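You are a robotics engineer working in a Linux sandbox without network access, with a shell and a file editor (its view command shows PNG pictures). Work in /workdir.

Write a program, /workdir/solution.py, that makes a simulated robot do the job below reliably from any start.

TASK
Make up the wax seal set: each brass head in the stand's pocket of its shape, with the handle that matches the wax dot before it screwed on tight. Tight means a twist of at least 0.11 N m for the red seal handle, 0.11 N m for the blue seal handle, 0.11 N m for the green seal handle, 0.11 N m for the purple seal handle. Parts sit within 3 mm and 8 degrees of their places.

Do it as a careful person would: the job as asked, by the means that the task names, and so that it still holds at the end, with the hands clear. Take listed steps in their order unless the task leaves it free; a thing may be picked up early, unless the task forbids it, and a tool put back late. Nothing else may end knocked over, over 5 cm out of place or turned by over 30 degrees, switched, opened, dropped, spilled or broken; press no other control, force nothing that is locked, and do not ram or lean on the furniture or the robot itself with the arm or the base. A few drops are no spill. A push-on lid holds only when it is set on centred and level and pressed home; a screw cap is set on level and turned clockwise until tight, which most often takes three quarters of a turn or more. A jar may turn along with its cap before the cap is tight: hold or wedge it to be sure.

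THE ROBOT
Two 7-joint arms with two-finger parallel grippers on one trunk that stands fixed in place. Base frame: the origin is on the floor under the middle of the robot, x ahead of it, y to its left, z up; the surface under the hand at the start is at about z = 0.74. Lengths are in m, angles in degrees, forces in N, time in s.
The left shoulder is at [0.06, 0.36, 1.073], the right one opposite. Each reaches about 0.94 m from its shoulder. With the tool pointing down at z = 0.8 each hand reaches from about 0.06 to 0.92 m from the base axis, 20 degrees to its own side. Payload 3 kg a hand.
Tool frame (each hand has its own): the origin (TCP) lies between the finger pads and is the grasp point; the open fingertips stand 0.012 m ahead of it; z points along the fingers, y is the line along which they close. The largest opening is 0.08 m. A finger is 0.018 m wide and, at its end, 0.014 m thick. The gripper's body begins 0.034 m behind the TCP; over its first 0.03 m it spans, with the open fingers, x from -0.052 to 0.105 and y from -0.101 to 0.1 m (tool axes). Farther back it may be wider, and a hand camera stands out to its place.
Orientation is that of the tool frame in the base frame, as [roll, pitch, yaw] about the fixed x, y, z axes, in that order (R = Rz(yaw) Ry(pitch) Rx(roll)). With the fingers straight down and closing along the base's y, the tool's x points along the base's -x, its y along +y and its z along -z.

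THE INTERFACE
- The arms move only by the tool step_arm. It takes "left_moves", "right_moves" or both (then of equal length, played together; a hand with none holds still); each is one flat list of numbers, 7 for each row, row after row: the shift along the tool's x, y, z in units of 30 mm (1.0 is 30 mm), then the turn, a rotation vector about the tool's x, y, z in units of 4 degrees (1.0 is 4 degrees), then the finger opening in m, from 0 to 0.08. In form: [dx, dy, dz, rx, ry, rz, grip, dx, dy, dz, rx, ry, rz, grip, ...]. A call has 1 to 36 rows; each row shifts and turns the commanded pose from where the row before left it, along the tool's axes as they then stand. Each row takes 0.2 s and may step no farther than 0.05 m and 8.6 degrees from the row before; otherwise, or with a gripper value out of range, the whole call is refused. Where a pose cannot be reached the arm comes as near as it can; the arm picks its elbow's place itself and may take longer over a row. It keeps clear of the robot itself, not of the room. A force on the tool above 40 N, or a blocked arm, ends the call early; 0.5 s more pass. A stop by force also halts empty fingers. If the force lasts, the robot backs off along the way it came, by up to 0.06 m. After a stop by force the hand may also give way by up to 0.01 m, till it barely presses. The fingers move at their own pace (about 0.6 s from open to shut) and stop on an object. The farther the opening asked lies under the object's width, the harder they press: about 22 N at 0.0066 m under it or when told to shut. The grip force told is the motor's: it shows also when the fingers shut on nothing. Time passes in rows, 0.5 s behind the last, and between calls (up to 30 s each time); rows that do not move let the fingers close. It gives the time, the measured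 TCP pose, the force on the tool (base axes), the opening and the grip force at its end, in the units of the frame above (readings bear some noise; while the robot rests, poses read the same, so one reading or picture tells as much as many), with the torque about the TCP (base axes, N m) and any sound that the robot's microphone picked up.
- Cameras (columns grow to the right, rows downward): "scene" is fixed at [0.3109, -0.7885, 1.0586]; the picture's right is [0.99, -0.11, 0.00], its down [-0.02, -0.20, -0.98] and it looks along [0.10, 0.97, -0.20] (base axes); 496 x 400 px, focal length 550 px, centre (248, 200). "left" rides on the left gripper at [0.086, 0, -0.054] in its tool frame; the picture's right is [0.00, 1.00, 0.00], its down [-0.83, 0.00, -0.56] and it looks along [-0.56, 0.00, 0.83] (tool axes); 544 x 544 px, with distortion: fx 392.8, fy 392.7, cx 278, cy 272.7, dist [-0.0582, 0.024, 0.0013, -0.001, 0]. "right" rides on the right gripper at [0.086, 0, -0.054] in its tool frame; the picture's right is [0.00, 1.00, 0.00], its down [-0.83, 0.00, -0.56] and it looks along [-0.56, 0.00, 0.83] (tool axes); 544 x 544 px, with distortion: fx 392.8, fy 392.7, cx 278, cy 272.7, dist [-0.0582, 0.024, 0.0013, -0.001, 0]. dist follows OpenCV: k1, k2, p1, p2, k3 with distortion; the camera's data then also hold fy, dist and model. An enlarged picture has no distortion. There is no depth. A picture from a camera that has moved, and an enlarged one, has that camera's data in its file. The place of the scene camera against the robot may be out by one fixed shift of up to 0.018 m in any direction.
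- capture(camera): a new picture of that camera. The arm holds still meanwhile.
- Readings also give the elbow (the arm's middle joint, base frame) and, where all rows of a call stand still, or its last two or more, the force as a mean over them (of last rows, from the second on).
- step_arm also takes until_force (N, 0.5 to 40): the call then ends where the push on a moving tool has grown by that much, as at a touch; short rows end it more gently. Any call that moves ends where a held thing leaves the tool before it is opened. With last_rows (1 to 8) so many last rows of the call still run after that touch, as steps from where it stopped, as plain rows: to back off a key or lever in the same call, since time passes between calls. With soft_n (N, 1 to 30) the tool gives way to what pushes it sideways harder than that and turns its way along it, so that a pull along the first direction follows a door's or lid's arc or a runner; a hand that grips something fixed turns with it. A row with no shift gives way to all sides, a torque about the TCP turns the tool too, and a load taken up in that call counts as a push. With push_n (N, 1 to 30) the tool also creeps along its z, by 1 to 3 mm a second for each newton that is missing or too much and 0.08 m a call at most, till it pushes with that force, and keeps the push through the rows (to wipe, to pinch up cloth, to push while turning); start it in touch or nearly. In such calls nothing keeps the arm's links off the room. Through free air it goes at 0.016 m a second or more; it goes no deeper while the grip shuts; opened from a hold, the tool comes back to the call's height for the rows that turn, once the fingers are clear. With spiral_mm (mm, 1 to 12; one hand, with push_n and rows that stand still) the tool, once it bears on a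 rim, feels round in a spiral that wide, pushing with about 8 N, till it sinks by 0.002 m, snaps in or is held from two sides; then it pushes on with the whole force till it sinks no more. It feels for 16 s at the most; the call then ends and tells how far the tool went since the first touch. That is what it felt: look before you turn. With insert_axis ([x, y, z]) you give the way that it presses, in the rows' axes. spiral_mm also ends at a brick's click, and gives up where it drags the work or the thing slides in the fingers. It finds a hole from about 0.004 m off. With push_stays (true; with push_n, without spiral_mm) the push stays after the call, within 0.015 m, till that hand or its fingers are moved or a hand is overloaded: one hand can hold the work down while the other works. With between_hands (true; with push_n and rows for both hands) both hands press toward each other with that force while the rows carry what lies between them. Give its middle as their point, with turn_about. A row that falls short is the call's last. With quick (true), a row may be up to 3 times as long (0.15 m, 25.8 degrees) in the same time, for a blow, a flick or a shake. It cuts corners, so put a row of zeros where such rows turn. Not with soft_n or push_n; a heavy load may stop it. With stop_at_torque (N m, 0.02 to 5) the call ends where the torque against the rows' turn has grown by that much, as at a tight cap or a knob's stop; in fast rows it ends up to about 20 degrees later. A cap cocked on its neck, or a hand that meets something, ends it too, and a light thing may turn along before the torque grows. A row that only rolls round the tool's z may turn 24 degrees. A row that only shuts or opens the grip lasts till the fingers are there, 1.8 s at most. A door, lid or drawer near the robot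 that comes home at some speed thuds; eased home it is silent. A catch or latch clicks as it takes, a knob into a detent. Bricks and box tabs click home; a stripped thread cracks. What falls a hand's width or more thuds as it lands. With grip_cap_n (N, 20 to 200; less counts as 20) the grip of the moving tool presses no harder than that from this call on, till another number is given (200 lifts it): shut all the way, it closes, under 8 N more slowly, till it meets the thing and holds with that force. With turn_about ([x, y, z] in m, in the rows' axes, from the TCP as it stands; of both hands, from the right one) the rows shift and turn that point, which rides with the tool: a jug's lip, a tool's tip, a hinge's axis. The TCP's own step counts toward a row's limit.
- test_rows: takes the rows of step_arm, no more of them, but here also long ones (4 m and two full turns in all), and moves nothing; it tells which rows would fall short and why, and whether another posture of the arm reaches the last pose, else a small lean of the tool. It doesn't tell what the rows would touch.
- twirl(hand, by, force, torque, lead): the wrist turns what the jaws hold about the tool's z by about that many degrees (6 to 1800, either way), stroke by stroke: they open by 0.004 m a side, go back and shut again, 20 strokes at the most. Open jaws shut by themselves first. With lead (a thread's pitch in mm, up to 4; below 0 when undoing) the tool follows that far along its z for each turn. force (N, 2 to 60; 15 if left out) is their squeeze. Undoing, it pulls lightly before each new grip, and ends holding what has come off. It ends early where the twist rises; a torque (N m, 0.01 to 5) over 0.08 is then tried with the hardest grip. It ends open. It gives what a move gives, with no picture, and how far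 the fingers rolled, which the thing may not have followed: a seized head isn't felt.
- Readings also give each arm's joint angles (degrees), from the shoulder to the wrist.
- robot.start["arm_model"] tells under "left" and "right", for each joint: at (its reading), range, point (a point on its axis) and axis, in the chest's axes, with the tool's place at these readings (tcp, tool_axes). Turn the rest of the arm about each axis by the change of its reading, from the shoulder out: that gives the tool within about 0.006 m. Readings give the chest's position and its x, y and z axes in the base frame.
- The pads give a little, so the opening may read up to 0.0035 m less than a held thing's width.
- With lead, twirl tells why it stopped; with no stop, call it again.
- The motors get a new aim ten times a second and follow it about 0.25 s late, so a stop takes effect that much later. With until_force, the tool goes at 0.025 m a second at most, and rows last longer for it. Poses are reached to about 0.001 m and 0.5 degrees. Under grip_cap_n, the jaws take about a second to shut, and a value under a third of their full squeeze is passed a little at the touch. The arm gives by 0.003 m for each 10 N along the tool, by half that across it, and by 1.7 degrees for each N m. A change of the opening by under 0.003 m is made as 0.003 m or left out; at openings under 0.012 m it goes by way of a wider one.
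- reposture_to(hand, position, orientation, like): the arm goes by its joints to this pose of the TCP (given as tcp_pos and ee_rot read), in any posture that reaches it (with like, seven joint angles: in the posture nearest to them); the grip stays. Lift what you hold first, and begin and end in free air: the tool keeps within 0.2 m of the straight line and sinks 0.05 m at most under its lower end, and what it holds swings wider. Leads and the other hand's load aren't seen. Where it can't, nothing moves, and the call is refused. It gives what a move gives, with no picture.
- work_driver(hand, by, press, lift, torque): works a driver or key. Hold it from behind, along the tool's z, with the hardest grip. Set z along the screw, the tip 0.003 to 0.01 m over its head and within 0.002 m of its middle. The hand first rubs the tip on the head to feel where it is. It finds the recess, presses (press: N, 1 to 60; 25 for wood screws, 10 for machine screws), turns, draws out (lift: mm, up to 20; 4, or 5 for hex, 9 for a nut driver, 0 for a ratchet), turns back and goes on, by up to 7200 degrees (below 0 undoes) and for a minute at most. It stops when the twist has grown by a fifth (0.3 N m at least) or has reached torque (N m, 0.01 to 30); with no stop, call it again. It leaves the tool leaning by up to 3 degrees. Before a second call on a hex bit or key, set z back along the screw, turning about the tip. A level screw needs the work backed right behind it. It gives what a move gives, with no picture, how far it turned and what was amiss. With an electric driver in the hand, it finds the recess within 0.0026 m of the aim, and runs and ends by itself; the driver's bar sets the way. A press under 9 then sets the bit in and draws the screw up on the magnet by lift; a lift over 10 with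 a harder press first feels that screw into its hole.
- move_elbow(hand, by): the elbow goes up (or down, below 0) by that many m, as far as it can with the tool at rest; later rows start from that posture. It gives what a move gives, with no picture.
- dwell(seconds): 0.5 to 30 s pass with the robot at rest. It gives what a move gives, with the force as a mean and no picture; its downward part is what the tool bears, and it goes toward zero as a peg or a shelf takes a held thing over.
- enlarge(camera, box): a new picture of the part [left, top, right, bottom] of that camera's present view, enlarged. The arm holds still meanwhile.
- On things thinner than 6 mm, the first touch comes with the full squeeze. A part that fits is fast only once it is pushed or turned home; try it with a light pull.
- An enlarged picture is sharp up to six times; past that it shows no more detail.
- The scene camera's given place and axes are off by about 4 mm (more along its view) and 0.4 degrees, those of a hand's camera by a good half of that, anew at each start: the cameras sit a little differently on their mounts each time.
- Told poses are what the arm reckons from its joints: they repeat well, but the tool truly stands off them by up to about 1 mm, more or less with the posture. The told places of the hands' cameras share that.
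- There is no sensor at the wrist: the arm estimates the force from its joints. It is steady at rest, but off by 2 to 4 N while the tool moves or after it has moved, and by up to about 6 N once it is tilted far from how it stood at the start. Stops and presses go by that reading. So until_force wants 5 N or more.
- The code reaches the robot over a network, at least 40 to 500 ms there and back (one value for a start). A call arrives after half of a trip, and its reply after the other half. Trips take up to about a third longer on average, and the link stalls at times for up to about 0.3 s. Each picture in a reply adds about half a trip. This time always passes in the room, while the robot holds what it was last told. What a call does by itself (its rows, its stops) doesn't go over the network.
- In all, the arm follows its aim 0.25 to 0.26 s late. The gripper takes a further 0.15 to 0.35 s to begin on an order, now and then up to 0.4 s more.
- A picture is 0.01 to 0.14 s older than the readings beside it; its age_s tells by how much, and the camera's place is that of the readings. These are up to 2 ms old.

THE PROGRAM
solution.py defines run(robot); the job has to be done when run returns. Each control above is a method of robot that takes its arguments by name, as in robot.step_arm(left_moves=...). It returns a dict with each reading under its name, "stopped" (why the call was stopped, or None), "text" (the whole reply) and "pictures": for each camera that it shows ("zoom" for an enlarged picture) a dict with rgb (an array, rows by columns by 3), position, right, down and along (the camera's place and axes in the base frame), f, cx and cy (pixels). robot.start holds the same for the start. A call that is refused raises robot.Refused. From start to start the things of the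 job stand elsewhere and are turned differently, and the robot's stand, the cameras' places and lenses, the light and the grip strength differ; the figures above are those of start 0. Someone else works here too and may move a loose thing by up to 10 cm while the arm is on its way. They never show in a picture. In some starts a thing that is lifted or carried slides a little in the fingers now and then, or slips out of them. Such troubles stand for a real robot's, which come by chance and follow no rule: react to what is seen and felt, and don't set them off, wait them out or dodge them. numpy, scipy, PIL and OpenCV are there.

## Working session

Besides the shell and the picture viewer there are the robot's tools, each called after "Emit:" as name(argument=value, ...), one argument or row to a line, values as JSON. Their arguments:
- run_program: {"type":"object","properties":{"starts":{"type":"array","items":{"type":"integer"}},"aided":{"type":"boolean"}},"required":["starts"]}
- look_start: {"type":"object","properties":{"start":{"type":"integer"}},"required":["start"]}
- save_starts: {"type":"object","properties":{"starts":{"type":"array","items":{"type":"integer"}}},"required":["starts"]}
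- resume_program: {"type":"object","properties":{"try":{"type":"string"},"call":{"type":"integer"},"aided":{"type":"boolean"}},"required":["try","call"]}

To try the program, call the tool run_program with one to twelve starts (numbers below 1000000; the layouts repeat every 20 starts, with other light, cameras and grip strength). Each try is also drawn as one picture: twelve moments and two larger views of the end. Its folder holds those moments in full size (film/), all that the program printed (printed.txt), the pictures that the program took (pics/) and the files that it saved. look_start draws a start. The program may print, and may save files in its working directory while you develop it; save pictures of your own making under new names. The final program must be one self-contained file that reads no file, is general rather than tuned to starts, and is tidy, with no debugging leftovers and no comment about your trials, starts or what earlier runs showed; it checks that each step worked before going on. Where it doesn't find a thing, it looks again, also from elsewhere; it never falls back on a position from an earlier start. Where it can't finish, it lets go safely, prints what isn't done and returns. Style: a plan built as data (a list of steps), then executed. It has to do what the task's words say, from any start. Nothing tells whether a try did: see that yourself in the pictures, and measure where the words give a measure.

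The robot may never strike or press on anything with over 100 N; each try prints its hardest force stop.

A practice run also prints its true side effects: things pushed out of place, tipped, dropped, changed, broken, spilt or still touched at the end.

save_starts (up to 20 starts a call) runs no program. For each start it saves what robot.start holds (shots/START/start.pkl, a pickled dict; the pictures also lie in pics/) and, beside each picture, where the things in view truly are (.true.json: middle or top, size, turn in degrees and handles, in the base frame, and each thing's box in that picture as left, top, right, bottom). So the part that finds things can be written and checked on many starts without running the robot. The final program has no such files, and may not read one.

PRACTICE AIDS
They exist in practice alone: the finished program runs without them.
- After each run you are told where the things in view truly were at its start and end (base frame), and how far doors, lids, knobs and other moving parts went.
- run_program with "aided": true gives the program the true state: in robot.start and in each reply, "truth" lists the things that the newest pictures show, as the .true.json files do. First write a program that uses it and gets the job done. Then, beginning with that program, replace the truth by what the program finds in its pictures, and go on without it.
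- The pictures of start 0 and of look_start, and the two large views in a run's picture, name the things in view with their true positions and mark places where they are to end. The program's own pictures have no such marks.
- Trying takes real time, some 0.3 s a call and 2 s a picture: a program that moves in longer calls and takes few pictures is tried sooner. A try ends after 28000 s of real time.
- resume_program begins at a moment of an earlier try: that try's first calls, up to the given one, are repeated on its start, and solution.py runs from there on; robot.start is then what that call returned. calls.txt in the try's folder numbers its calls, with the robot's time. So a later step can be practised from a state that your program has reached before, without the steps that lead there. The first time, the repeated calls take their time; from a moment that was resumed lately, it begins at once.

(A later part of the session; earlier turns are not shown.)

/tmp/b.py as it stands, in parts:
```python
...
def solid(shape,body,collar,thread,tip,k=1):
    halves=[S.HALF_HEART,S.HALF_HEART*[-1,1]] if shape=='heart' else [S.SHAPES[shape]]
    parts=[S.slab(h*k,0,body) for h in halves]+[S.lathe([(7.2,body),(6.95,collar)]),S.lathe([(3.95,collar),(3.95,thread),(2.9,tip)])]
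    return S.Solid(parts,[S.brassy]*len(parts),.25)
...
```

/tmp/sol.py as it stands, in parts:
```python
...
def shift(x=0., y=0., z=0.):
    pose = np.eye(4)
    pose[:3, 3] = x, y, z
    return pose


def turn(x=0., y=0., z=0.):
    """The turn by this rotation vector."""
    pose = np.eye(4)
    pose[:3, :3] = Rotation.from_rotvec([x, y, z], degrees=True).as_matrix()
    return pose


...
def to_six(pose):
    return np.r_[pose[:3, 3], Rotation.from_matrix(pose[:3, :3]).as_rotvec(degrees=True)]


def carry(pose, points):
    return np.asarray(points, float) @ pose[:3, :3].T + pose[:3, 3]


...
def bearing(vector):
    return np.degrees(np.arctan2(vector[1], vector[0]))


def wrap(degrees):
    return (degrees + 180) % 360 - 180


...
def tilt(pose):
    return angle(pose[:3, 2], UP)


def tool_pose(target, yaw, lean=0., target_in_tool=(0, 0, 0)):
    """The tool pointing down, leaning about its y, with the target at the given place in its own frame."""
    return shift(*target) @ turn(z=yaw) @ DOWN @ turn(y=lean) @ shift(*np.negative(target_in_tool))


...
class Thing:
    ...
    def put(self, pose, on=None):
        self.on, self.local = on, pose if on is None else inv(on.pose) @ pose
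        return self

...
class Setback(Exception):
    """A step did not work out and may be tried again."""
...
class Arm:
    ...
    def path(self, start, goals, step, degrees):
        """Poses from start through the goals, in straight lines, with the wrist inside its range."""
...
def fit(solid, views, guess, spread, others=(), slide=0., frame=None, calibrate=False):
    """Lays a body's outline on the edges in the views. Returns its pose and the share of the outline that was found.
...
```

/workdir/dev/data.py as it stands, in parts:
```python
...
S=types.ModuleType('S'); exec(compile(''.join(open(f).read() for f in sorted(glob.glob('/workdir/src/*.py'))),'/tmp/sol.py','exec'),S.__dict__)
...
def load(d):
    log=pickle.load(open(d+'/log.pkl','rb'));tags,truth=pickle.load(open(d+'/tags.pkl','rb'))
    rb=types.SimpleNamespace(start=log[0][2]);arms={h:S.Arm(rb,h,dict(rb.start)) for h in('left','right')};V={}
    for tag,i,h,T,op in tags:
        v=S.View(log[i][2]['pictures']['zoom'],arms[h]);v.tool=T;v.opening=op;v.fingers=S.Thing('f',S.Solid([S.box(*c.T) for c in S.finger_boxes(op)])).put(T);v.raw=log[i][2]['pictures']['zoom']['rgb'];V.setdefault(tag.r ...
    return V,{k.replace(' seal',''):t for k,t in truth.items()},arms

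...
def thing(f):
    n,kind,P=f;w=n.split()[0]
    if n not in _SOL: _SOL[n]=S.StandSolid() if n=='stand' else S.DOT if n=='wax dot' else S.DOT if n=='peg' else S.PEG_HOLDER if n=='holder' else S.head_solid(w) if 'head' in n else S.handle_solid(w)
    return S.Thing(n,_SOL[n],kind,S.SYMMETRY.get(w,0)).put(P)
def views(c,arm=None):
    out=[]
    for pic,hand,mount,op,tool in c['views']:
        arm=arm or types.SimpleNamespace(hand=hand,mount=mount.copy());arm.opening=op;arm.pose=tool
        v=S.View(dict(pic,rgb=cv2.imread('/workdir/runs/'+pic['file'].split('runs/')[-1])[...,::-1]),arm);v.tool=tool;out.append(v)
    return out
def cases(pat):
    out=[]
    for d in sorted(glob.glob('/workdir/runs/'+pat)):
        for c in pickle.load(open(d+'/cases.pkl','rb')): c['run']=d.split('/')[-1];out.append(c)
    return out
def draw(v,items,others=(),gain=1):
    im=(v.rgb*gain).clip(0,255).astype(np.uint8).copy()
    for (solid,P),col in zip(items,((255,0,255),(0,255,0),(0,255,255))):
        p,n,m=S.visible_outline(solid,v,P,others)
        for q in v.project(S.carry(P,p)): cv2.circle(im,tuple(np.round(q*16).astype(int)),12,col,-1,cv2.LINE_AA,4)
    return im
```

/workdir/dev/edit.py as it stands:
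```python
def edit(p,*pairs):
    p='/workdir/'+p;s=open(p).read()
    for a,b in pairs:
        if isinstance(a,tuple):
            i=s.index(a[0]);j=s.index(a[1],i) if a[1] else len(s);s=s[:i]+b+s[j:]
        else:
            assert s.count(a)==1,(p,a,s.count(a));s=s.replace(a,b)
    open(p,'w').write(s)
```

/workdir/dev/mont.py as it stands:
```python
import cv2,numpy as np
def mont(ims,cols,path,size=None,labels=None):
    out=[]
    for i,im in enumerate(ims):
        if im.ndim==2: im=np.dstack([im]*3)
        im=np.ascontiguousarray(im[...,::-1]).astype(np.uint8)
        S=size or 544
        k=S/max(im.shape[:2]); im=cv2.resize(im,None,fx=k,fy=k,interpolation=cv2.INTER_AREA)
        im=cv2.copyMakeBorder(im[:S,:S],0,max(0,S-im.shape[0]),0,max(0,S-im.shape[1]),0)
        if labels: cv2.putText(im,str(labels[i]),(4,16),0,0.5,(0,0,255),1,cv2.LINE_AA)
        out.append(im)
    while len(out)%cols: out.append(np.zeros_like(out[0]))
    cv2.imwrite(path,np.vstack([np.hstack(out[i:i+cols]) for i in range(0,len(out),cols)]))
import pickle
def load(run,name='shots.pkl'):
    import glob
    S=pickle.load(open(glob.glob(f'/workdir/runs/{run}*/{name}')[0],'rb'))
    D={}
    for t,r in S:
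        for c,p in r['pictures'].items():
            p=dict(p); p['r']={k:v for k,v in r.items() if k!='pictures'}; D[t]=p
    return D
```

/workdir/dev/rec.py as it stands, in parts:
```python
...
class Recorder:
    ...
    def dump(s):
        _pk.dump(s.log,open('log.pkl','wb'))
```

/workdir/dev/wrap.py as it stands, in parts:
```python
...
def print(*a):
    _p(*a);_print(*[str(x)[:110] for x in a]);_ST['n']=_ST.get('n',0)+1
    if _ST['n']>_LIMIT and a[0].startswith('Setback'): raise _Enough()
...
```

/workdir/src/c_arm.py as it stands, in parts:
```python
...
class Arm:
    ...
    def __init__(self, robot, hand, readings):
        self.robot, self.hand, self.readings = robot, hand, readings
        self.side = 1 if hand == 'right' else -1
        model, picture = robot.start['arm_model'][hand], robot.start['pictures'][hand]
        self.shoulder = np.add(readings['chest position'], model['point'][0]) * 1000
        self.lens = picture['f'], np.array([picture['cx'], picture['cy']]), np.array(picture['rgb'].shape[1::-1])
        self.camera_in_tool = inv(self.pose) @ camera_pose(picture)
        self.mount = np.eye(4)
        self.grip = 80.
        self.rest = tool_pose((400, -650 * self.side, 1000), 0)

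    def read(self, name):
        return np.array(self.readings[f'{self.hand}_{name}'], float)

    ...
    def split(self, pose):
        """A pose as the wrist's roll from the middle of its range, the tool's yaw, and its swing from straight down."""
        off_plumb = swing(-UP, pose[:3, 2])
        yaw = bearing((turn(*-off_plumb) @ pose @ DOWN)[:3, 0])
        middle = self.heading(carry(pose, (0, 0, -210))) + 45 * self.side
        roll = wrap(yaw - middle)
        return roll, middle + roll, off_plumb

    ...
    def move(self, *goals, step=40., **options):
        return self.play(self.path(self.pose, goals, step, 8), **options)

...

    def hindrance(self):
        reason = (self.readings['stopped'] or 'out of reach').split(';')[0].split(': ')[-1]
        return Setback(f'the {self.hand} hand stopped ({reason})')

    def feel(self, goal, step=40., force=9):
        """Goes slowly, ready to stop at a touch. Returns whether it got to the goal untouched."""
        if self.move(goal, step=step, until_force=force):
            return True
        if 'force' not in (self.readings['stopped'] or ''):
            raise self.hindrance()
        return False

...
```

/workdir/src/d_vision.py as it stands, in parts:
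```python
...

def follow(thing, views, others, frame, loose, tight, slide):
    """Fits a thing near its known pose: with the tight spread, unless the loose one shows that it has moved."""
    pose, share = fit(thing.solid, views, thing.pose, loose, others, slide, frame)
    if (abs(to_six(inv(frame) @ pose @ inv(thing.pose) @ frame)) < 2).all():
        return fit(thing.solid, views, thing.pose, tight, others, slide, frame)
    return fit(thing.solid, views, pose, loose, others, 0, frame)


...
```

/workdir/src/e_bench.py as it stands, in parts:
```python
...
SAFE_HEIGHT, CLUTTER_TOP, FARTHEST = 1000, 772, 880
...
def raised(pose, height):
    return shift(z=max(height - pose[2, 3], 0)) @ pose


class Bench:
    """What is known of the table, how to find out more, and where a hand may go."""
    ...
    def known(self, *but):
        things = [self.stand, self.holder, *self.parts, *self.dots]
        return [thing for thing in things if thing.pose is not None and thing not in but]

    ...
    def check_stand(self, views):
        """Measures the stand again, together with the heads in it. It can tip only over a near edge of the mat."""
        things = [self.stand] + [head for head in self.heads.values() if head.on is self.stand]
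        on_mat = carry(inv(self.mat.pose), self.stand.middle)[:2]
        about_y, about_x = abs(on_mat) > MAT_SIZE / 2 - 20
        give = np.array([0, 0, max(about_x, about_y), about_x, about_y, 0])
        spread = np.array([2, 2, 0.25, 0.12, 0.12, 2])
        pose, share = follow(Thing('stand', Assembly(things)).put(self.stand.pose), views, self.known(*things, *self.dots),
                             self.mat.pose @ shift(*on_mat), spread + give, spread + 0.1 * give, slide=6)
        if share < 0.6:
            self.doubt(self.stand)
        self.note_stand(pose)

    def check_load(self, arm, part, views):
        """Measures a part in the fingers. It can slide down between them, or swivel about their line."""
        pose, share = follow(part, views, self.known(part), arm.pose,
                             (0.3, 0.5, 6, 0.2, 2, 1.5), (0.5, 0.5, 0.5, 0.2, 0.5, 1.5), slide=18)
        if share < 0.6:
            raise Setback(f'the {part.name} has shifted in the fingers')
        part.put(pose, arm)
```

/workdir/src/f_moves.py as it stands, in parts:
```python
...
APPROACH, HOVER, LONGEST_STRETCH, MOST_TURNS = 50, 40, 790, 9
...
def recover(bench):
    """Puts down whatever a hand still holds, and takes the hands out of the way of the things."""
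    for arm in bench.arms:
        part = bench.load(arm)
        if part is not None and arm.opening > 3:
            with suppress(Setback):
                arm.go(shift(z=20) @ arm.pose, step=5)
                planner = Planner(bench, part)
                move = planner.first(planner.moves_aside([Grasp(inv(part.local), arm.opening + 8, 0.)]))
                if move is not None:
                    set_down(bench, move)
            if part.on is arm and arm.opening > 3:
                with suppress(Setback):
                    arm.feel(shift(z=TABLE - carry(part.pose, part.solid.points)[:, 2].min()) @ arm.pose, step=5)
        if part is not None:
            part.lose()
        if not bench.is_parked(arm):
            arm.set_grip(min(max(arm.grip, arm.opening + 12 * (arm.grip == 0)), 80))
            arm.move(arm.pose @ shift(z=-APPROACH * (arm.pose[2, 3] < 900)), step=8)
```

```bash
cd /workdir && export OMP_NUM_THREADS=1; (timeout 560 python3 dev/replay.py runs/020_start{3,4,6,7,8,9} > /tmp/r1.txt 2>&1 &  timeout 560 python3 dev/replay.py runs/020_start{14,15,16,18,19,21} > /tmp/r2.txt 2>&1; wait); cat /tmp/r1.txt /tmp/r2.txt | tr '\n' ';'; cat > /tmp/a.py <<'E'
import sys;sys.path.insert(0,'dev')
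from data import *
C=cases('020_start19');ims=[]
for c in C:
    if c['call']==91:
        V=views(c);t=thing(c['thing']);O=[thing(o) for o in c['others']]
        ims+=[draw(v,[(t.solid,t.pose),(t.solid,c['out'][0])],O) for v in V]
cv2.imwrite('v/a1.png',np.hstack(ims[:2])[...,::-1])
import pickle
for d in sorted(glob.glob('runs/020*')):
    L=pickle.load(open(d+'/log.pkl','rb'));R=[r for n,k,r in L if not isinstance(r,str) and 'left_elbow' in r]
    print('\n',d[-2:],end=' ')
    for h in('left','right'):
        J=np.array([r[h+'_joint angles'] for r in R]);E=np.array([r[h+'_elbow'] for r in R]);i=E[:,2].argmin();print(h,J[i].round().astype(int),E[i],'maxJ1,3',abs(J[:,[0,2]]).max(0).round(),end=' ')
E
python3 /tmp/a.py
```

```text
runs/020_start3 86 158;runs/020_start4 82 146;runs/020_start6 87 158;runs/020_start7 86 160;runs/020_start8 82 145;runs/020_start9 40 158;runs/020_start14 82 144;runs/020_start15 82 143;runs/020_start16 82 147;runs/020_start18 85 153;runs/020_start19 86 154;runs/020_start21 82 145;
 14 left [-91 -52 142  89  38  52 -97] [0.11 0.07 1.21] maxJ1,3 [112. 148.] right [-70 -55 110 117  64  59  40] [ 0.04 -0.08  1.23] maxJ1,3 [104. 142.] 
 15 left [-94 -64 127  81  55  62 -67] [0.15 0.06 1.16] maxJ1,3 [144. 145.] right [ 17  51  34  67 -27  70 -78] [ 0.32 -0.23  1.22] maxJ1,3 [40. 46.] 
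 16 left [-110  -56  122  119   68   49  -46] [0.23 0.12 1.21] maxJ1,3 [151. 148.] right [-54  52  69 130 -69  52 -32] [ 0.28 -0.53  1.24] maxJ1,3 [141. 106.] 
 18 left [-112  -71  114   76   65   74  -33] [0.24 0.1  1.14] maxJ1,3 [134. 139.] right [ 18  50  25  64 -16  92   8] [ 0.33 -0.24  1.22] maxJ1,3 [59. 52.] 
 19 left [-90 -60 123  95  58  59 -63] [0.13 0.06 1.19] maxJ1,3 [142. 147.] right [-28  51  24  68 -21  65 -42] [ 0.33 -0.47  1.21] maxJ1,3 [43. 55.] 
 21 left [-116  -66  132   76   51   60    0] [0.25 0.11 1.15] maxJ1,3 [134. 144.] right [ 13  46  20  85 -18  52 -58] [ 0.33 -0.27  1.24] maxJ1,3 [62. 57.] 
 t3 left [-123  -62  141   77   42   56 -111] [0.27 0.13 1.17] maxJ1,3 [126. 148.] right [ 14  50  22  77 -21  57  -5] [ 0.34 -0.26  1.21] maxJ1,3 [43. 54.] 
 t4 left [ 45  58  24  69 -24  57 -32] [0.25 0.12 1.17] maxJ1,3 [151. 113.] right [ 18  75  58  50 -54  80 -14] [ 0.34 -0.2   1.11] maxJ1,3 [147. 109.] 
 t6 left [  0  64  42  78 -47  56  22] [0.37 0.3  1.15] maxJ1,3 [144. 142.] right [45 39 -6 95  5 47 12] [ 0.25 -0.18  1.27] maxJ1,3 [58. 60.] 
 t7 left [ -8  48  45 113 -53  42 -27] [0.34 0.34 1.24] maxJ1,3 [53. 75.] right [-70 -57 112 110  63  61  30] [ 0.04 -0.07  1.22] maxJ1,3 [144. 144.] 
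 t8 left [-120  -62  138   83   47   54  -23] [0.26 0.12 1.17] maxJ1,3 [120. 142.] right [ -5  50  32  97 -37  44  22] [ 0.35 -0.34  1.22] maxJ1,3 [62. 58.] 
 t9 left [-125  -71  131   65   49   92   -7] [0.29 0.14 1.12] maxJ1,3 [134. 148.] right [ 94  91 -96 108  89  96 119] [ 0.12 -0.04  1.08] maxJ1,3 [94. 96.] 
```

View /workdir/v/a1.png

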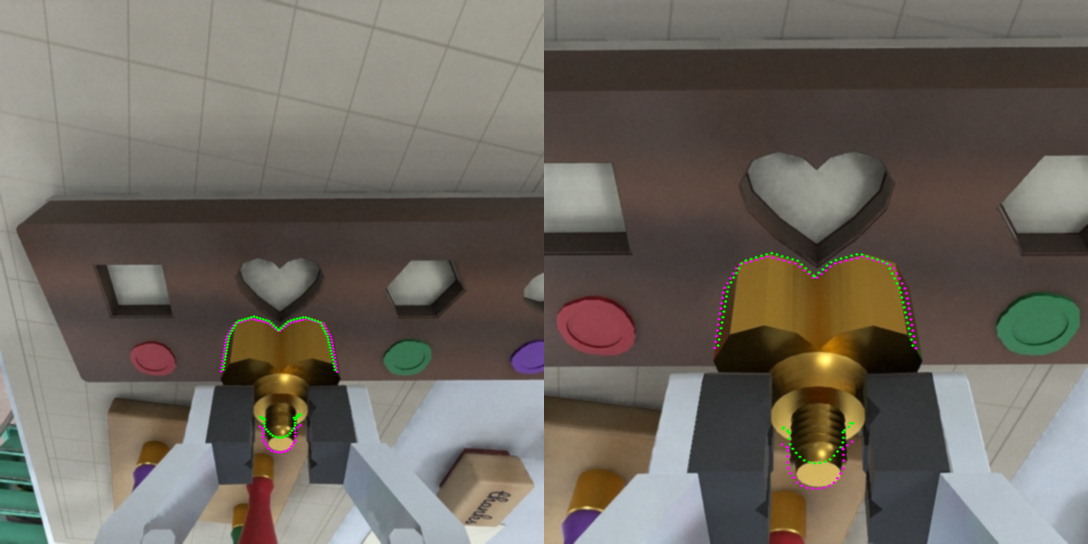

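```bash
cd /workdir && export OMP_NUM_THREADS=1; cat > dev/t6.py <<'E'
import sys;sys.path.insert(0,'dev')
from data import *
C=cases('01[79]*')+cases('020*');kind=sys.argv[1]
LO,TI=(.3,.5,6,.2,2,1.5),(.5,.5,.5,.2,.5,1.5);SL=(.3,.5,6,.2,.4,1.5)
out=[]
for i,c in enumerate(C):
    if c['fn']=='follow' and kind in c['thing'][0]:
        t=thing(c['thing']);n=t.name;T=c['truth'][n];sym=max(t.symmetry,1);F=c['views'][0][4]
        if S.tilt(t.pose)>15: continue
        bias=(C[i+1]['out'][0][:3,3]-np.array(c['truth']['wax stand']['centre'])*1e3)*[1,1,0] if C[i+1]['fn']=='follow' else 0
        V=views(c);O=[thing(o) for o in c['others']]
        for slip in (0,(2,4,8,14)[len(out)//2%4]):
            G=F@S.shift(z=-slip)@S.inv(F)@t.pose;R=[]
            a=S.fit(t.solid,V,G,TI,O,2,F);b=S.fit(t.solid,V,G,SL,O,18,F);d=S.fit(t.solid,V,G,LO,O,18,F)
            for P,s in (a,b,S.fit(t.solid,V,b[0],TI,O,0,F),S.fit(t.solid,V,d[0],LO,O,0,F)):
                m=S.carry(P,t.solid.bounds.mean(0))-np.array(T['centre'])*1e3-bias
                R.append(np.r_[F[:3,:3].T@m,S.wrap((S.bearing(P[:3,0])-T['yaw'])*sym)/sym*(t.symmetry>0),S.tilt(P)-T['tilt'],s,S.to_six(S.inv(F)@P@S.inv(G)@F)])
            out.append((c['run'],c['call'],n,slip,np.array(R)))
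pickle.dump(out,open('v/t6%s.pkl'%kind,'wb'))
E
(python3 dev/t6.py head & python3 dev/t6.py handle; wait); cat > /tmp/a.py <<'E'
import pickle,numpy as np
np.set_printoptions(precision=2,suppress=True,linewidth=200)
for kind in('head','handle'):
    O=pickle.load(open('v/t6%s.pkl'%kind,'rb'))
    for slip in(0,2,4,8,14):
        R=np.array([o[4] for o in O if o[3]==slip]);print(kind,slip,len(R))
        for j,nm in enumerate(('tight','slid','slid+t','loose')):
            e=R[:,j];print('   ',nm.ljust(7),'x',np.percentile(abs(e[:,0]),[50,90,97]),'z',np.percentile(abs(e[:,2]),[50,90,97]),'yaw',np.percentile(abs(e[:,3]),[90,97]),'tilt',np.percentile(abs(e[:,4]),[90,97]),'share',np.percentile(e[:,5],[3,10,50,90]))
E
python3 /tmp/a.py
```

```text
head 0 113
    tight   x [0.59 1.35 1.87] z [0.33 0.7  1.82] yaw [1.15 1.92] tilt [1.13 1.95] share [0.81 0.85 0.91 0.94]
    slid    x [0.66 1.43 1.78] z [0.34 0.84 1.24] yaw [1.15 1.92] tilt [0.97 2.11] share [0.81 0.85 0.9  0.94]
    slid+t  x [0.57 1.41 1.87] z [0.33 0.76 1.3 ] yaw [1.22 1.98] tilt [1.4  1.84] share [0.81 0.86 0.91 0.94]
    loose   x [0.58 1.38 2.18] z [0.37 0.82 1.33] yaw [1.27 1.95] tilt [1.94 2.39] share [0.82 0.86 0.91 0.94]
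head 2 29
    tight   x [0.53 0.97 1.96] z [0.63 1.07 1.65] yaw [0.95 1.21] tilt [1.17 3.48] share [0.79 0.86 0.9  0.94]
    slid    x [0.67 1.27 2.18] z [0.36 0.82 1.47] yaw [1.14 1.58] tilt [0.77 3.49] share [0.76 0.87 0.91 0.93]
    slid+t  x [0.55 1.37 2.53] z [0.31 0.87 1.32] yaw [1.17 1.84] tilt [1.1  3.19] share [0.77 0.86 0.91 0.94]
    loose   x [0.62 1.18 2.53] z [0.33 0.81 1.67] yaw [1.17 1.82] tilt [1.48 2.26] share [0.86 0.87 0.91 0.94]
head 4 28
    tight   x [0.66 1.49 2.17] z [1.93 2.78 4.91] yaw [1.4 1.8] tilt [0.97 1.65] share [0.68 0.71 0.77 0.86]
    slid    x [0.73 1.39 1.61] z [0.29 0.7  0.88] yaw [1.12 1.42] tilt [1.13 1.53] share [0.85 0.86 0.9  0.94]
    slid+t  x [0.53 1.28 1.66] z [0.37 0.65 0.73] yaw [1.2  1.31] tilt [1.36 1.58] share [0.84 0.85 0.9  0.94]
    loose   x [0.55 1.24 1.73] z [0.39 0.73 0.83] yaw [1.14 1.31] tilt [1.8  2.19] share [0.84 0.86 0.91 0.95]
head 8 28
    tight   x [1.79 2.75 3.02] z [5.83 8.71 9.74] yaw [5.49 5.88] tilt [1.03 1.79] share [0.2  0.24 0.33 0.68]
    slid    x [0.46 1.22 1.54] z [0.26 0.73 1.04] yaw [1.21 2.35] tilt [0.81 1.2 ] share [0.81 0.86 0.91 0.95]
    slid+t  x [0.56 1.12 1.36] z [0.32 0.73 1.11] yaw [1.39 2.35] tilt [1.41 1.64] share [0.82 0.85 0.91 0.94]
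    loose   x [0.41 1.11 1.25] z [0.4  0.77 0.99] yaw [1.3 2.3] tilt [2.1 2.4] share [0.81 0.85 0.91 0.94]
head 14 28
    tight   x [1.36 2.16 2.54] z [14.75 15.29 16.69] yaw [1.82 2.42] tilt [1.99 3.01] share [0.36 0.52 0.62 0.7 ]
    slid    x [0.65 1.37 2.03] z [0.43 0.9  1.29] yaw [1.14 3.55] tilt [1.09 2.53] share [0.83 0.85 0.9  0.93]
    slid+t  x [0.57 1.56 2.09] z [0.38 0.92 1.31] yaw [1.18 3.55] tilt [1.6  2.19] share [0.84 0.85 0.9  0.93]
    loose   x [0.61 1.52 2.41] z [0.33 0.95 1.18] yaw [1.18 3.44] tilt [2.38 2.58] share [0.83 0.86 0.9  0.94]
handle 0 94
    tight   x [0.42 0.99 1.33] z [0.34 0.77 1.04] yaw [0. 0.] tilt [0.54 0.63] share [0.79 0.9  0.92 0.94]
    slid    x [0.38 0.98 1.15] z [0.35 0.83 1.02] yaw [0. 0.] tilt [0.53 0.63] share [0.83 0.9  0.92 0.94]
    slid+t  x [0.45 0.95 1.55] z [0.32 0.9  1.2 ] yaw [0. 0.] tilt [0.58 0.7 ] share [0.87 0.9  0.93 0.94]
    loose   x [0.41 0.96 1.36] z [0.34 0.88 1.18] yaw [0. 0.] tilt [0.58 0.67] share [0.87 0.9  0.92 0.94]
handle 2 24
    tight   x [0.55 1.72 2.5 ] z [0.75 1.6  6.95] yaw [0. 0.] tilt [0.85 1.79] share [0.47 0.82 0.89 0.92]
    slid    x [0.47 1.05 1.97] z [0.55 1.05 3.87] yaw [0. 0.] tilt [0.66 1.45] share [0.53 0.9  0.92 0.94]
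    slid+t  x [0.44 1.6  3.85] z [0.54 1.3  3.98] yaw [0. 0.] tilt [0.84 1.8 ] share [0.68 0.9  0.92 0.94]
    loose   x [0.42 1.44 2.31] z [0.53 1.28 2.26] yaw [0. 0.] tilt [0.77 1.91] share [0.67 0.9  0.92 0.94]
handle 4 24
    tight   x [1.33 1.91 2.47] z [1.86 2.71 3.08] yaw [0. 0.] tilt [0.8  0.86] share [0.76 0.76 0.8  0.85]
    slid    x [0.41 0.79 1.08] z [0.34 0.57 0.67] yaw [0. 0.] tilt [0.52 0.6 ] share [0.87 0.9  0.92 0.94]
    slid+t  x [0.5  0.95 1.14] z [0.24 0.71 0.89] yaw [0. 0.] tilt [0.62 0.64] share [0.87 0.9  0.92 0.94]
    loose   x [0.48 0.94 1.09] z [0.25 0.61 0.85] yaw [0. 0.] tilt [0.6  0.63] share [0.87 0.9  0.92 0.94]
handle 8 23
    tight   x [3.2  3.9  4.12] z [ 5.34  5.71 10.78] yaw [0. 0.] tilt [1.22 1.31] share [0.55 0.7  0.72 0.75]
    slid    x [0.33 0.9  1.11] z [0.19 0.84 0.92] yaw [0. 0.] tilt [0.49 0.54] share [0.87 0.9  0.92 0.95]
    slid+t  x [0.28 0.63 0.88] z [0.24 0.89 1.01] yaw [0. 0.] tilt [0.51 0.59] share [0.89 0.9  0.93 0.95]
    loose   x [0.29 0.73 0.96] z [0.2  0.87 0.98] yaw [0. 0.] tilt [0.54 0.58] share [0.89 0.9  0.92 0.95]
handle 14 23
    tight   x [0.56 1.16 1.5 ] z [12.36 13.13 13.33] yaw [0. 0.] tilt [2.55 2.75] share [0.19 0.21 0.25 0.29]
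    slid    x [0.5  0.91 0.99] z [0.32 0.84 0.94] yaw [0. 0.] tilt [0.36 0.41] share [0.9  0.9  0.92 0.94]
    slid+t  x [0.53 0.9  1.18] z [0.32 0.8  0.97] yaw [0. 0.] tilt [0.41 0.44] share [0.9  0.9  0.92 0.94]
    loose   x [0.55 0.89 1.04] z [0.35 0.82 0.96] yaw [0. 0.] tilt [0.38 0.44] share [0.9  0.91 0.92 0.94]
```

```bash
cd /workdir && export OMP_NUM_THREADS=1; cat > /tmp/e.py <<'E'
import sys;sys.path.insert(0,'dev')
from edit import edit
edit('src/d_vision.py',(("def follow(","Patch = "),'''def follow(thing, views, others, frame, allowances):
    """Fits a thing near its known pose with each (spread, slide) in turn. A later fit has to be clearly better."""
    best = thing.pose, 0.
    for spread, slide in allowances:
        pose, share = fit(thing.solid, views, thing.pose, spread, others, slide, frame)
        if share > best[1] + 0.04:
            best = pose, share
    return best


'''))
edit('src/e_bench.py',("self.mat.pose @ shift(*on_mat), spread + give, spread + 0.1 * give, slide=6)","self.mat.pose @ shift(*on_mat), [(spread + 0.1 * give, 3), (spread + give, 8)])"),
('''        pose, share = follow(part, views, self.known(part), arm.pose,
                             (0.3, 0.5, 6, 0.2, 2, 1.5), (0.5, 0.5, 0.5, 0.2, 0.5, 1.5), slide=18)
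''','''        held, slid, swivelled = (0.3, 0.5, 1, 0.2, 0.4, 1.5), (0.3, 0.5, 6, 0.2, 0.4, 1.5), (1, 0.5, 6, 0.2, 5, 3)
        pose, share = follow(part, views, self.known(part), arm.pose, [(held, 2), (slid, 20), (swivelled, 20)])
'''))
edit('src/c_arm.py',
('''        self.grip = 80.
        self.rest = tool_pose((400, -650 * self.side, 1000), 0)
''','''        self.grip = 80.
        self.rest = tool_pose((550, -650 * self.side, 1050), 0)
        self.easy_posture, self.cramped = self.read('joint angles'), False
'''),
('''        roll = wrap(yaw - middle)
        return''','''        roll, present = wrap(yaw - middle), -45 - self.read('joint angles')[6]
        if abs(roll) > 150 and abs(present) > 150:
            roll = present + wrap(roll - present)
        return'''),
('''    def hindrance(self):
''','''    def hindrance(self):
        self.cramped = not self.readings['stopped']
'''),
('''    def feel(self, goal''','''    def unwind(self):
        """Goes by its joints to the rest pose, in an easy posture."""
        angles = Rotation.from_matrix(self.rest[:3, :3]).as_euler('xyz', degrees=True)
        self.cramped = False
        self.readings.update(self.robot.reposture_to(hand=self.hand, position=(self.rest[:3, 3] / 1000).tolist(),
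                                                     orientation=angles.tolist(), like=self.easy_posture.tolist()))

    def feel(self, goal'''))
edit('src/f_moves.py',('''            arm.move(arm.pose @ shift(z=-APPROACH * (arm.pose[2, 3] < 900)), step=8)
''','''            arm.move(arm.pose @ shift(z=-APPROACH * (arm.pose[2, 3] < 900)), step=8)
        if arm.cramped and arm.move(raised(arm.pose, SAFE_HEIGHT + 50)):
            arm.unwind()
'''))
E
python3 /tmp/e.py; cat > dev/t6.py <<'E'
import sys;sys.path.insert(0,'dev')
from data import *
C=cases('01[79]*')+cases('020*');kind=sys.argv[1]
out=[]
for i,c in enumerate(C):
    if c['fn']=='follow' and kind in c['thing'][0]:
        t=thing(c['thing']);n=t.name;T=c['truth'][n];sym=max(t.symmetry,1);F=c['views'][0][4]
        if S.tilt(t.pose)>15: continue
        bias=(C[i+1]['out'][0][:3,3]-np.array(c['truth']['wax stand']['centre'])*1e3)*[1,1,0] if C[i+1]['fn']=='follow' else 0
        V=views(c);O=[thing(o) for o in c['others']];P0=t.pose
        for slip in (0,(2,4,8,14)[len(out)//2%4]):
            t.put(F@S.shift(z=-slip)@S.inv(F)@P0)
            try: S.Bench.check_load(types.SimpleNamespace(known=lambda p:O),V[0].arm,t,V);ok=1
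            except S.Setback: ok=0
            P=t.pose;m=t.middle-np.array(T['centre'])*1e3-bias
            e=np.r_[F[:3,:3].T@m,S.wrap((S.bearing(P[:3,0])-T['yaw'])*sym)/sym*(t.symmetry>0),S.tilt(P)-T['tilt'],ok,slip];out.append(e)
            if not ok or abs(e[:5]).max()>2.6: print(c['run'],c['call'],n,e,T['tilt'])
out=np.array(out)
for slip in(0,2,4,8,14): print(slip,np.percentile(abs(out[out[:,6]==slip,:5]),[50,90],axis=0).ravel())
E
(python3 dev/t6.py head > /tmp/r1.txt & python3 dev/t6.py handle > /tmp/r2.txt; wait); cat /tmp/r1.txt /tmp/r2.txt
```

```text
017_start31 135 oval head [-3.44  0.76  1.39 -0.34  4.39  1.    0.  ] 0
017_start31 135 oval head [-3.88  0.74  1.75 -0.28  5.35  1.   14.  ] 0
019_start0 113 square head [-1.42 -0.42  0.92 -3.82 -2.69  1.    0.  ] 3
019_start0 113 square head [-1.42 -0.42  0.95 -3.78 -2.72  1.    8.  ] 3
019_start0 123 square head [-2.7   0.07  1.34 -3.37 -3.6   1.    0.  ] 4
019_start0 123 square head [-2.61  0.07  1.27 -3.38 -3.58  1.   14.  ] 4
019_start31 130 oval head [-3.79  0.6   2.22  0.6   5.25  1.    0.  ] 0
019_start31 130 oval head [-3.91  0.6   2.25  0.48  5.18  1.   14.  ] 0
019_start31 146 oval head [-5.15  0.08  3.65  0.59 -4.3   1.    0.  ] 16
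019_start31 146 oval head [-4.93  0.08  3.47  0.52 -4.06  1.    2.  ] 16
019_start33 270 square head [-1.2  -0.8   0.72 -4.34 -2.34  1.    0.  ] 3
019_start33 270 square head [-1.07 -0.81  0.61 -4.45 -2.29  1.   14.  ] 3
019_start37 107 hexagon head [ -1.67  -0.72 -15.47   1.25   0.05   1.     4.  ] 0
020_start15 77 oval head [-2.33  0.48  2.19 -1.06  3.79  1.    0.  ] 0
020_start15 77 oval head [-2.38  0.48  2.24 -1.04  3.9   1.    2.  ] 0
0 [0.68 0.39 0.35 0.49 0.42 1.44 0.84 1.   1.15 1.24]
2 [0.66 0.25 0.38 0.41 0.41 1.43 0.77 0.95 1.09 0.95]
4 [0.63 0.44 0.43 0.55 0.44 1.36 0.86 1.01 1.18 1.3 ]
8 [0.5  0.34 0.27 0.5  0.38 1.22 0.78 0.82 1.17 0.8 ]
14 [0.65 0.52 0.46 0.39 0.48 1.67 0.84 1.29 1.12 2.68]
019_start35 383 green handle [ 2.83  0.3  -1.31 -0.    4.42  1.    0.  ] 0
019_start35 383 green handle [ 3.78  0.32 -2.81 -0.    2.7   1.    2.  ] 0
020_start3 424 blue handle [  7.94   0.1  -11.22  -0.    -0.17   1.     0.  ] 1
020_start3 424 blue handle [  0.75   0.2  -18.7    0.    -0.7    0.     2.  ] 1
0 [0.39 0.42 0.35 0.   0.31 0.95 1.   0.82 0.   0.54]
2 [0.45 0.54 0.53 0.   0.39 1.02 0.91 1.05 0.   0.7 ]
4 [0.38 0.48 0.26 0.   0.33 0.8  0.95 0.68 0.   0.51]
8 [0.34 0.4  0.2  0.   0.35 0.92 1.02 0.84 0.   0.49]
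14 [0.47 0.33 0.33 0.   0.26 0.9  0.95 0.84 0.   0.36]
```

```bash
cd /workdir && export OMP_NUM_THREADS=1; awk '$1>=419 && $1<=445' runs/020_start3/trace.txt | cut -c1-150; cat > /tmp/a.py <<'E'
import sys;sys.path.insert(0,'dev')
from data import *
ims=[]
for run,call in(('020_start3',424),('019_start25',443),('019_start31',130),('020_start15',77),('019_start37',107)):
  for c in cases(run):
    if c['call']==call and c['thing'][0]!='stand' and c['fn']=='follow':
        V=views(c);t=thing(c['thing']);O=[thing(o) for o in c['others']];F=c['views'][0][4];R=[]
        for sp,sl in(((0.3, 0.5, 1, 0.2, 0.4, 1.5),2), ((0.3, 0.5, 6, 0.2, 0.4, 1.5),20), ((1, 0.5, 6, 0.2, 5, 3),20)):
            P,s=S.fit(t.solid,V,t.pose,sp,O,sl,F);R.append(P);print(run,'%.2f'%s,S.to_six(S.inv(F)@P@S.inv(t.pose)@F))
        for dz in (5,10,15,20):
            P,s=S.fit(t.solid,V,F@S.shift(z=dz)@S.inv(F)@t.pose,(0.3, 0.5, 3, 0.2, 0.4, 1.5),O,3,F);print('    ',dz,'%.2f'%s,S.to_six(S.inv(F)@P@S.inv(t.pose)@F))
        ims+=[draw(V[1],[(t.solid,P) for P in R],O)]
mont(ims[:4],2,'v/a1.png',480)
E
python3 /tmp/a.py
```

```text
 419 1140   ease 9 [ 0.47  0.23  0.3  -0.3  -0.3  -0.13]
 424 1149   follow blue handle held 0.78 [ 1.12  0.03 13.56  0.46  0.32  2.05] true-err [-1.4 -0.4  3.1] yaw 0 tilt 1
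 424 1149   follow stand  0.96 [-0.42  0.68 -0.22 -0.04  0.33 -0.07] true-err [-0.  1.  3.] yaw -1 tilt 0
 424 1149   check heart head 0.96 [-0.01  0.03 -0.    0.    0.    0.24] true-err [0.  1.2 0. ] yaw -0 tilt 0 home
 430 1156   ease 6 [-0.23  0.17 -0.03  0.34 -0.06  0.25]
 431 1157   let go [-0.22  0.55 -0.03  0.34 -0.36  0.25] F [-2.   1.2  6.7] op 25.7
 437 1164   follow stand  0.91 [-0.09 -0.15 -0.41 -0.05  0.32  0.01] true-err [-0.   0.8  2.8] yaw -1 tilt 0
 437 1164   check heart head 0.95 [-0.63 -0.41 -0.    0.    0.   -2.08] true-err [-0.7  0.6  0. ] yaw -0 tilt 0 home
 437 1164   gap 5.56 share 0.93 [   0.      0.     27.36   -0.     -0.   -135.26] head [-0.02  0.28  0.    0.    0.   -1.64] true-err [-0.2  0.1 -1.4]
 441 1176   follow stand  0.98 [ 0.31 -0.05 -0.21  0.17  0.16  0.05] true-err [0.3 0.8 3. ] yaw -1 tilt 0
 441 1176   check heart head 0.96 [-0.05  0.1   0.    0.    0.    0.75] true-err [-0.3  0.7  0. ] yaw 1 tilt 0 home
 441 1176   gap 5.59 share 0.94 [  -0.      0.     27.39   -0.     -0.   -135.25] head [ 0.07  0.25  0.    0.    0.   -0.89] true-err [ 0.1  0.1 -1.4]
020_start3 0.28 [ 0.01 -1.05  1.49 -0.44  0.25  1.77]
020_start3 0.22 [ 0.3  -0.14 10.75  0.18  0.96 -0.7 ]
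020_start3 0.61 [ 7.63 -0.07  5.49  0.13 -1.11 -2.09]
     5 0.25 [ 0.44  0.01 10.92  0.31  0.84  0.34]
     10 0.78 [ 1.14  0.03 13.64  0.4   0.27  1.83]
     15 0.92 [-0.17  0.05 16.58  0.48  0.4  -1.16]
     20 0.93 [-0.16  0.05 16.59  0.48  0.39 -1.19]
019_start25 0.25 [ 0.08 -0.63  3.35 -0.67 -0.04 -1.09]
019_start25 0.83 [ 0.04 -0.18 12.77 -0.33 -0.05 -1.22]
019_start25 0.66 [ 6.58 -0.38  4.35 -0.18 -1.62 -3.13]
     5 0.93 [-0.01 -0.16 12.98 -0.3  -0.12 -1.66]
     10 0.93 [-0.05 -0.16 13.06 -0.29 -0.09 -1.48]
     15 0.93 [-0.06 -0.15 13.09 -0.29 -0.08 -1.48]
     20 0.93 [-0.07 -0.15 13.11 -0.29 -0.08 -1.49]
019_start31 0.85 [ 0.14 -0.12  0.8   0.1   0.58  0.95]
019_start31 0.86 [ 0.1  -0.13  0.87  0.09  0.59  0.95]
019_start31 0.95 [-3.09 -0.19  2.76 -0.01  5.24  0.8 ]
     5 0.85 [ 0.12 -0.13  0.87  0.1   0.6   0.93]
     10 0.85 [ 0.13 -0.13  0.9   0.08  0.59  0.94]
     15 0.43 [-0.42 -0.3  13.5  -0.01 -0.44 -1.97]
     20 0.34 [-0.44 -0.29 15.15  0.14 -0.65 -2.51]
020_start15 0.79 [-0.17 -0.2   0.32 -0.1   0.17  1.11]
020_start15 0.79 [-0.19 -0.2   0.35 -0.1   0.18  1.12]
020_start15 0.86 [-3.21 -0.15  2.24 -0.17  3.89  1.6 ]
     5 0.78 [-0.2  -0.2   0.39 -0.09  0.19  1.09]
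     10 0.43 [-0.45 -0.05  7.29 -0.17  0.25 -1.18]
     15 0.30 [-0.4   0.24 13.91  0.06 -0.43  1.82]
     20 0.30 [-0.49  0.21 14.18 -0.01 -0.43  0.7 ]
019_start37 0.92 [ 0.35  0.2   5.88  0.1  -0.07  1.1 ]
019_start37 0.91 [-0.04  0.19  6.58  0.09 -0.15  0.96]
019_start37 0.92 [ 0.06  0.18  6.54  0.09 -0.39  0.97]
     5 0.92 [-0.04  0.19  6.58  0.09 -0.14  0.94]
     10 0.92 [-0.07  0.18  6.65  0.07 -0.18  0.93]
     15 0.91 [-0.1   0.19  6.71  0.09 -0.16  0.94]
     20 0.50 [ 0.17  0.63 13.23 -0.27  0.39 -6.88]
```

View /workdir/v/a1.png

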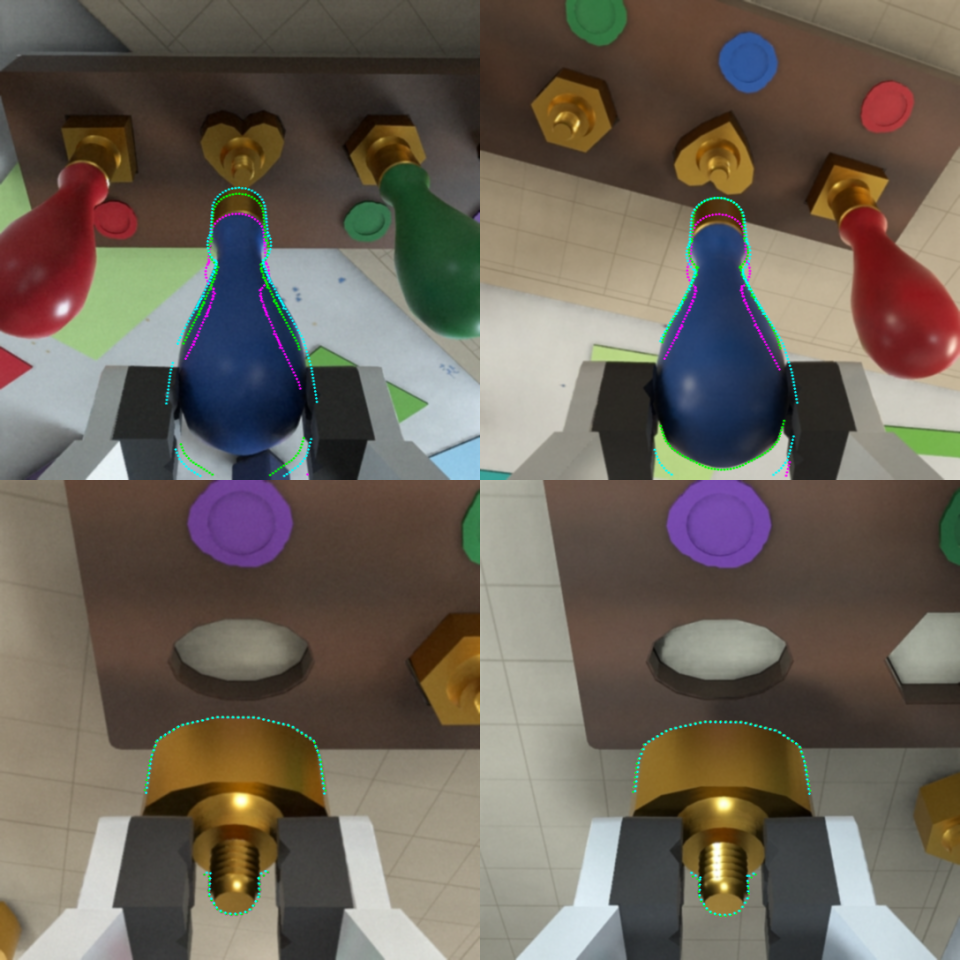

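```bash
cd /workdir && export OMP_NUM_THREADS=1; cat > /tmp/e.py <<'E'
import sys;sys.path.insert(0,'dev')
from edit import edit
edit('src/d_vision.py',(("def follow(","Patch = "),'''def follow(thing, views, others, frame, tight, loose, offsets=(0,)):
    """Fits a thing near its known pose, or offset from it along the frame's z; loosely only if no tight fit is good."""
    fits = [fit(thing.solid, views, shift(*offset * frame[:3, 2]) @ thing.pose, tight, others, 3, frame) for offset in offsets]
    if all(share < 0.75 for _, share in fits):
        fits.append(fit(thing.solid, views, thing.pose, loose, others, 9, frame))
    return max(fits, key=lambda result: result[1])


'''))
edit('src/e_bench.py',("[(spread + 0.1 * give, 3), (spread + give, 8)])","spread + 0.1 * give, spread + give)"),
(("        held, slid, swivelled","            raise Setback(f'the {part.name} has shifted"),'''        pose, share = follow(part, views, self.known(part), arm.pose,
                             (0.3, 0.5, 2, 0.2, 0.4, 1.5), (1, 0.5, 4, 0.2, 5, 3), offsets=range(0, 21, 5))
        if share < 0.65:
'''))
E
python3 /tmp/e.py; (python3 dev/t6.py head > /tmp/r1.txt & python3 dev/t6.py handle > /tmp/r2.txt; wait); cat /tmp/r1.txt /tmp/r2.txt
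```

```text
019_start0 113 square head [-1.52 -0.42  1.09 -3.75 -2.77  1.    0.  ] 3
019_start0 113 square head [-1.48 -0.43  1.03 -3.74 -2.75  1.    8.  ] 3
019_start0 123 square head [-2.7   0.07  1.36 -3.35 -3.61  1.    0.  ] 4
019_start0 123 square head [-2.72  0.07  1.38 -3.36 -3.61  1.   14.  ] 4
019_start31 146 oval head [-5.14  0.08  3.64  0.57 -4.29  1.    0.  ] 16
019_start31 146 oval head [-4.93  0.08  3.46  0.53 -4.07  1.    2.  ] 16
019_start33 270 square head [-1.32 -0.81  0.91 -4.44 -2.38  1.    0.  ] 3
019_start33 270 square head [-1.11 -0.8   0.61 -4.28 -2.39  1.   14.  ] 3
0 [0.66 0.39 0.34 0.49 0.38 1.41 0.81 0.9  1.15 0.99]
2 [0.66 0.25 0.38 0.41 0.38 1.31 0.77 0.8  1.11 0.77]
4 [0.7  0.43 0.32 0.56 0.39 1.39 0.87 0.82 1.2  1.14]
8 [0.48 0.34 0.28 0.54 0.38 1.24 0.78 0.77 1.14 0.8 ]
14 [0.63 0.52 0.47 0.43 0.5  1.36 0.84 0.98 1.15 1.1 ]
019_start35 383 green handle [ 2.87  0.31 -1.35 -0.    4.38  1.    0.  ] 0
0 [0.38 0.42 0.36 0.   0.31 0.97 1.   0.87 0.   0.54]
2 [0.39 0.54 0.48 0.   0.36 0.97 0.91 0.76 0.   0.6 ]
4 [0.39 0.46 0.33 0.   0.35 0.79 0.96 0.59 0.   0.52]
8 [0.29 0.4  0.17 0.   0.36 0.91 1.03 0.85 0.   0.49]
14 [0.44 0.33 0.29 0.   0.27 0.85 0.95 0.81 0.   0.35]
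```

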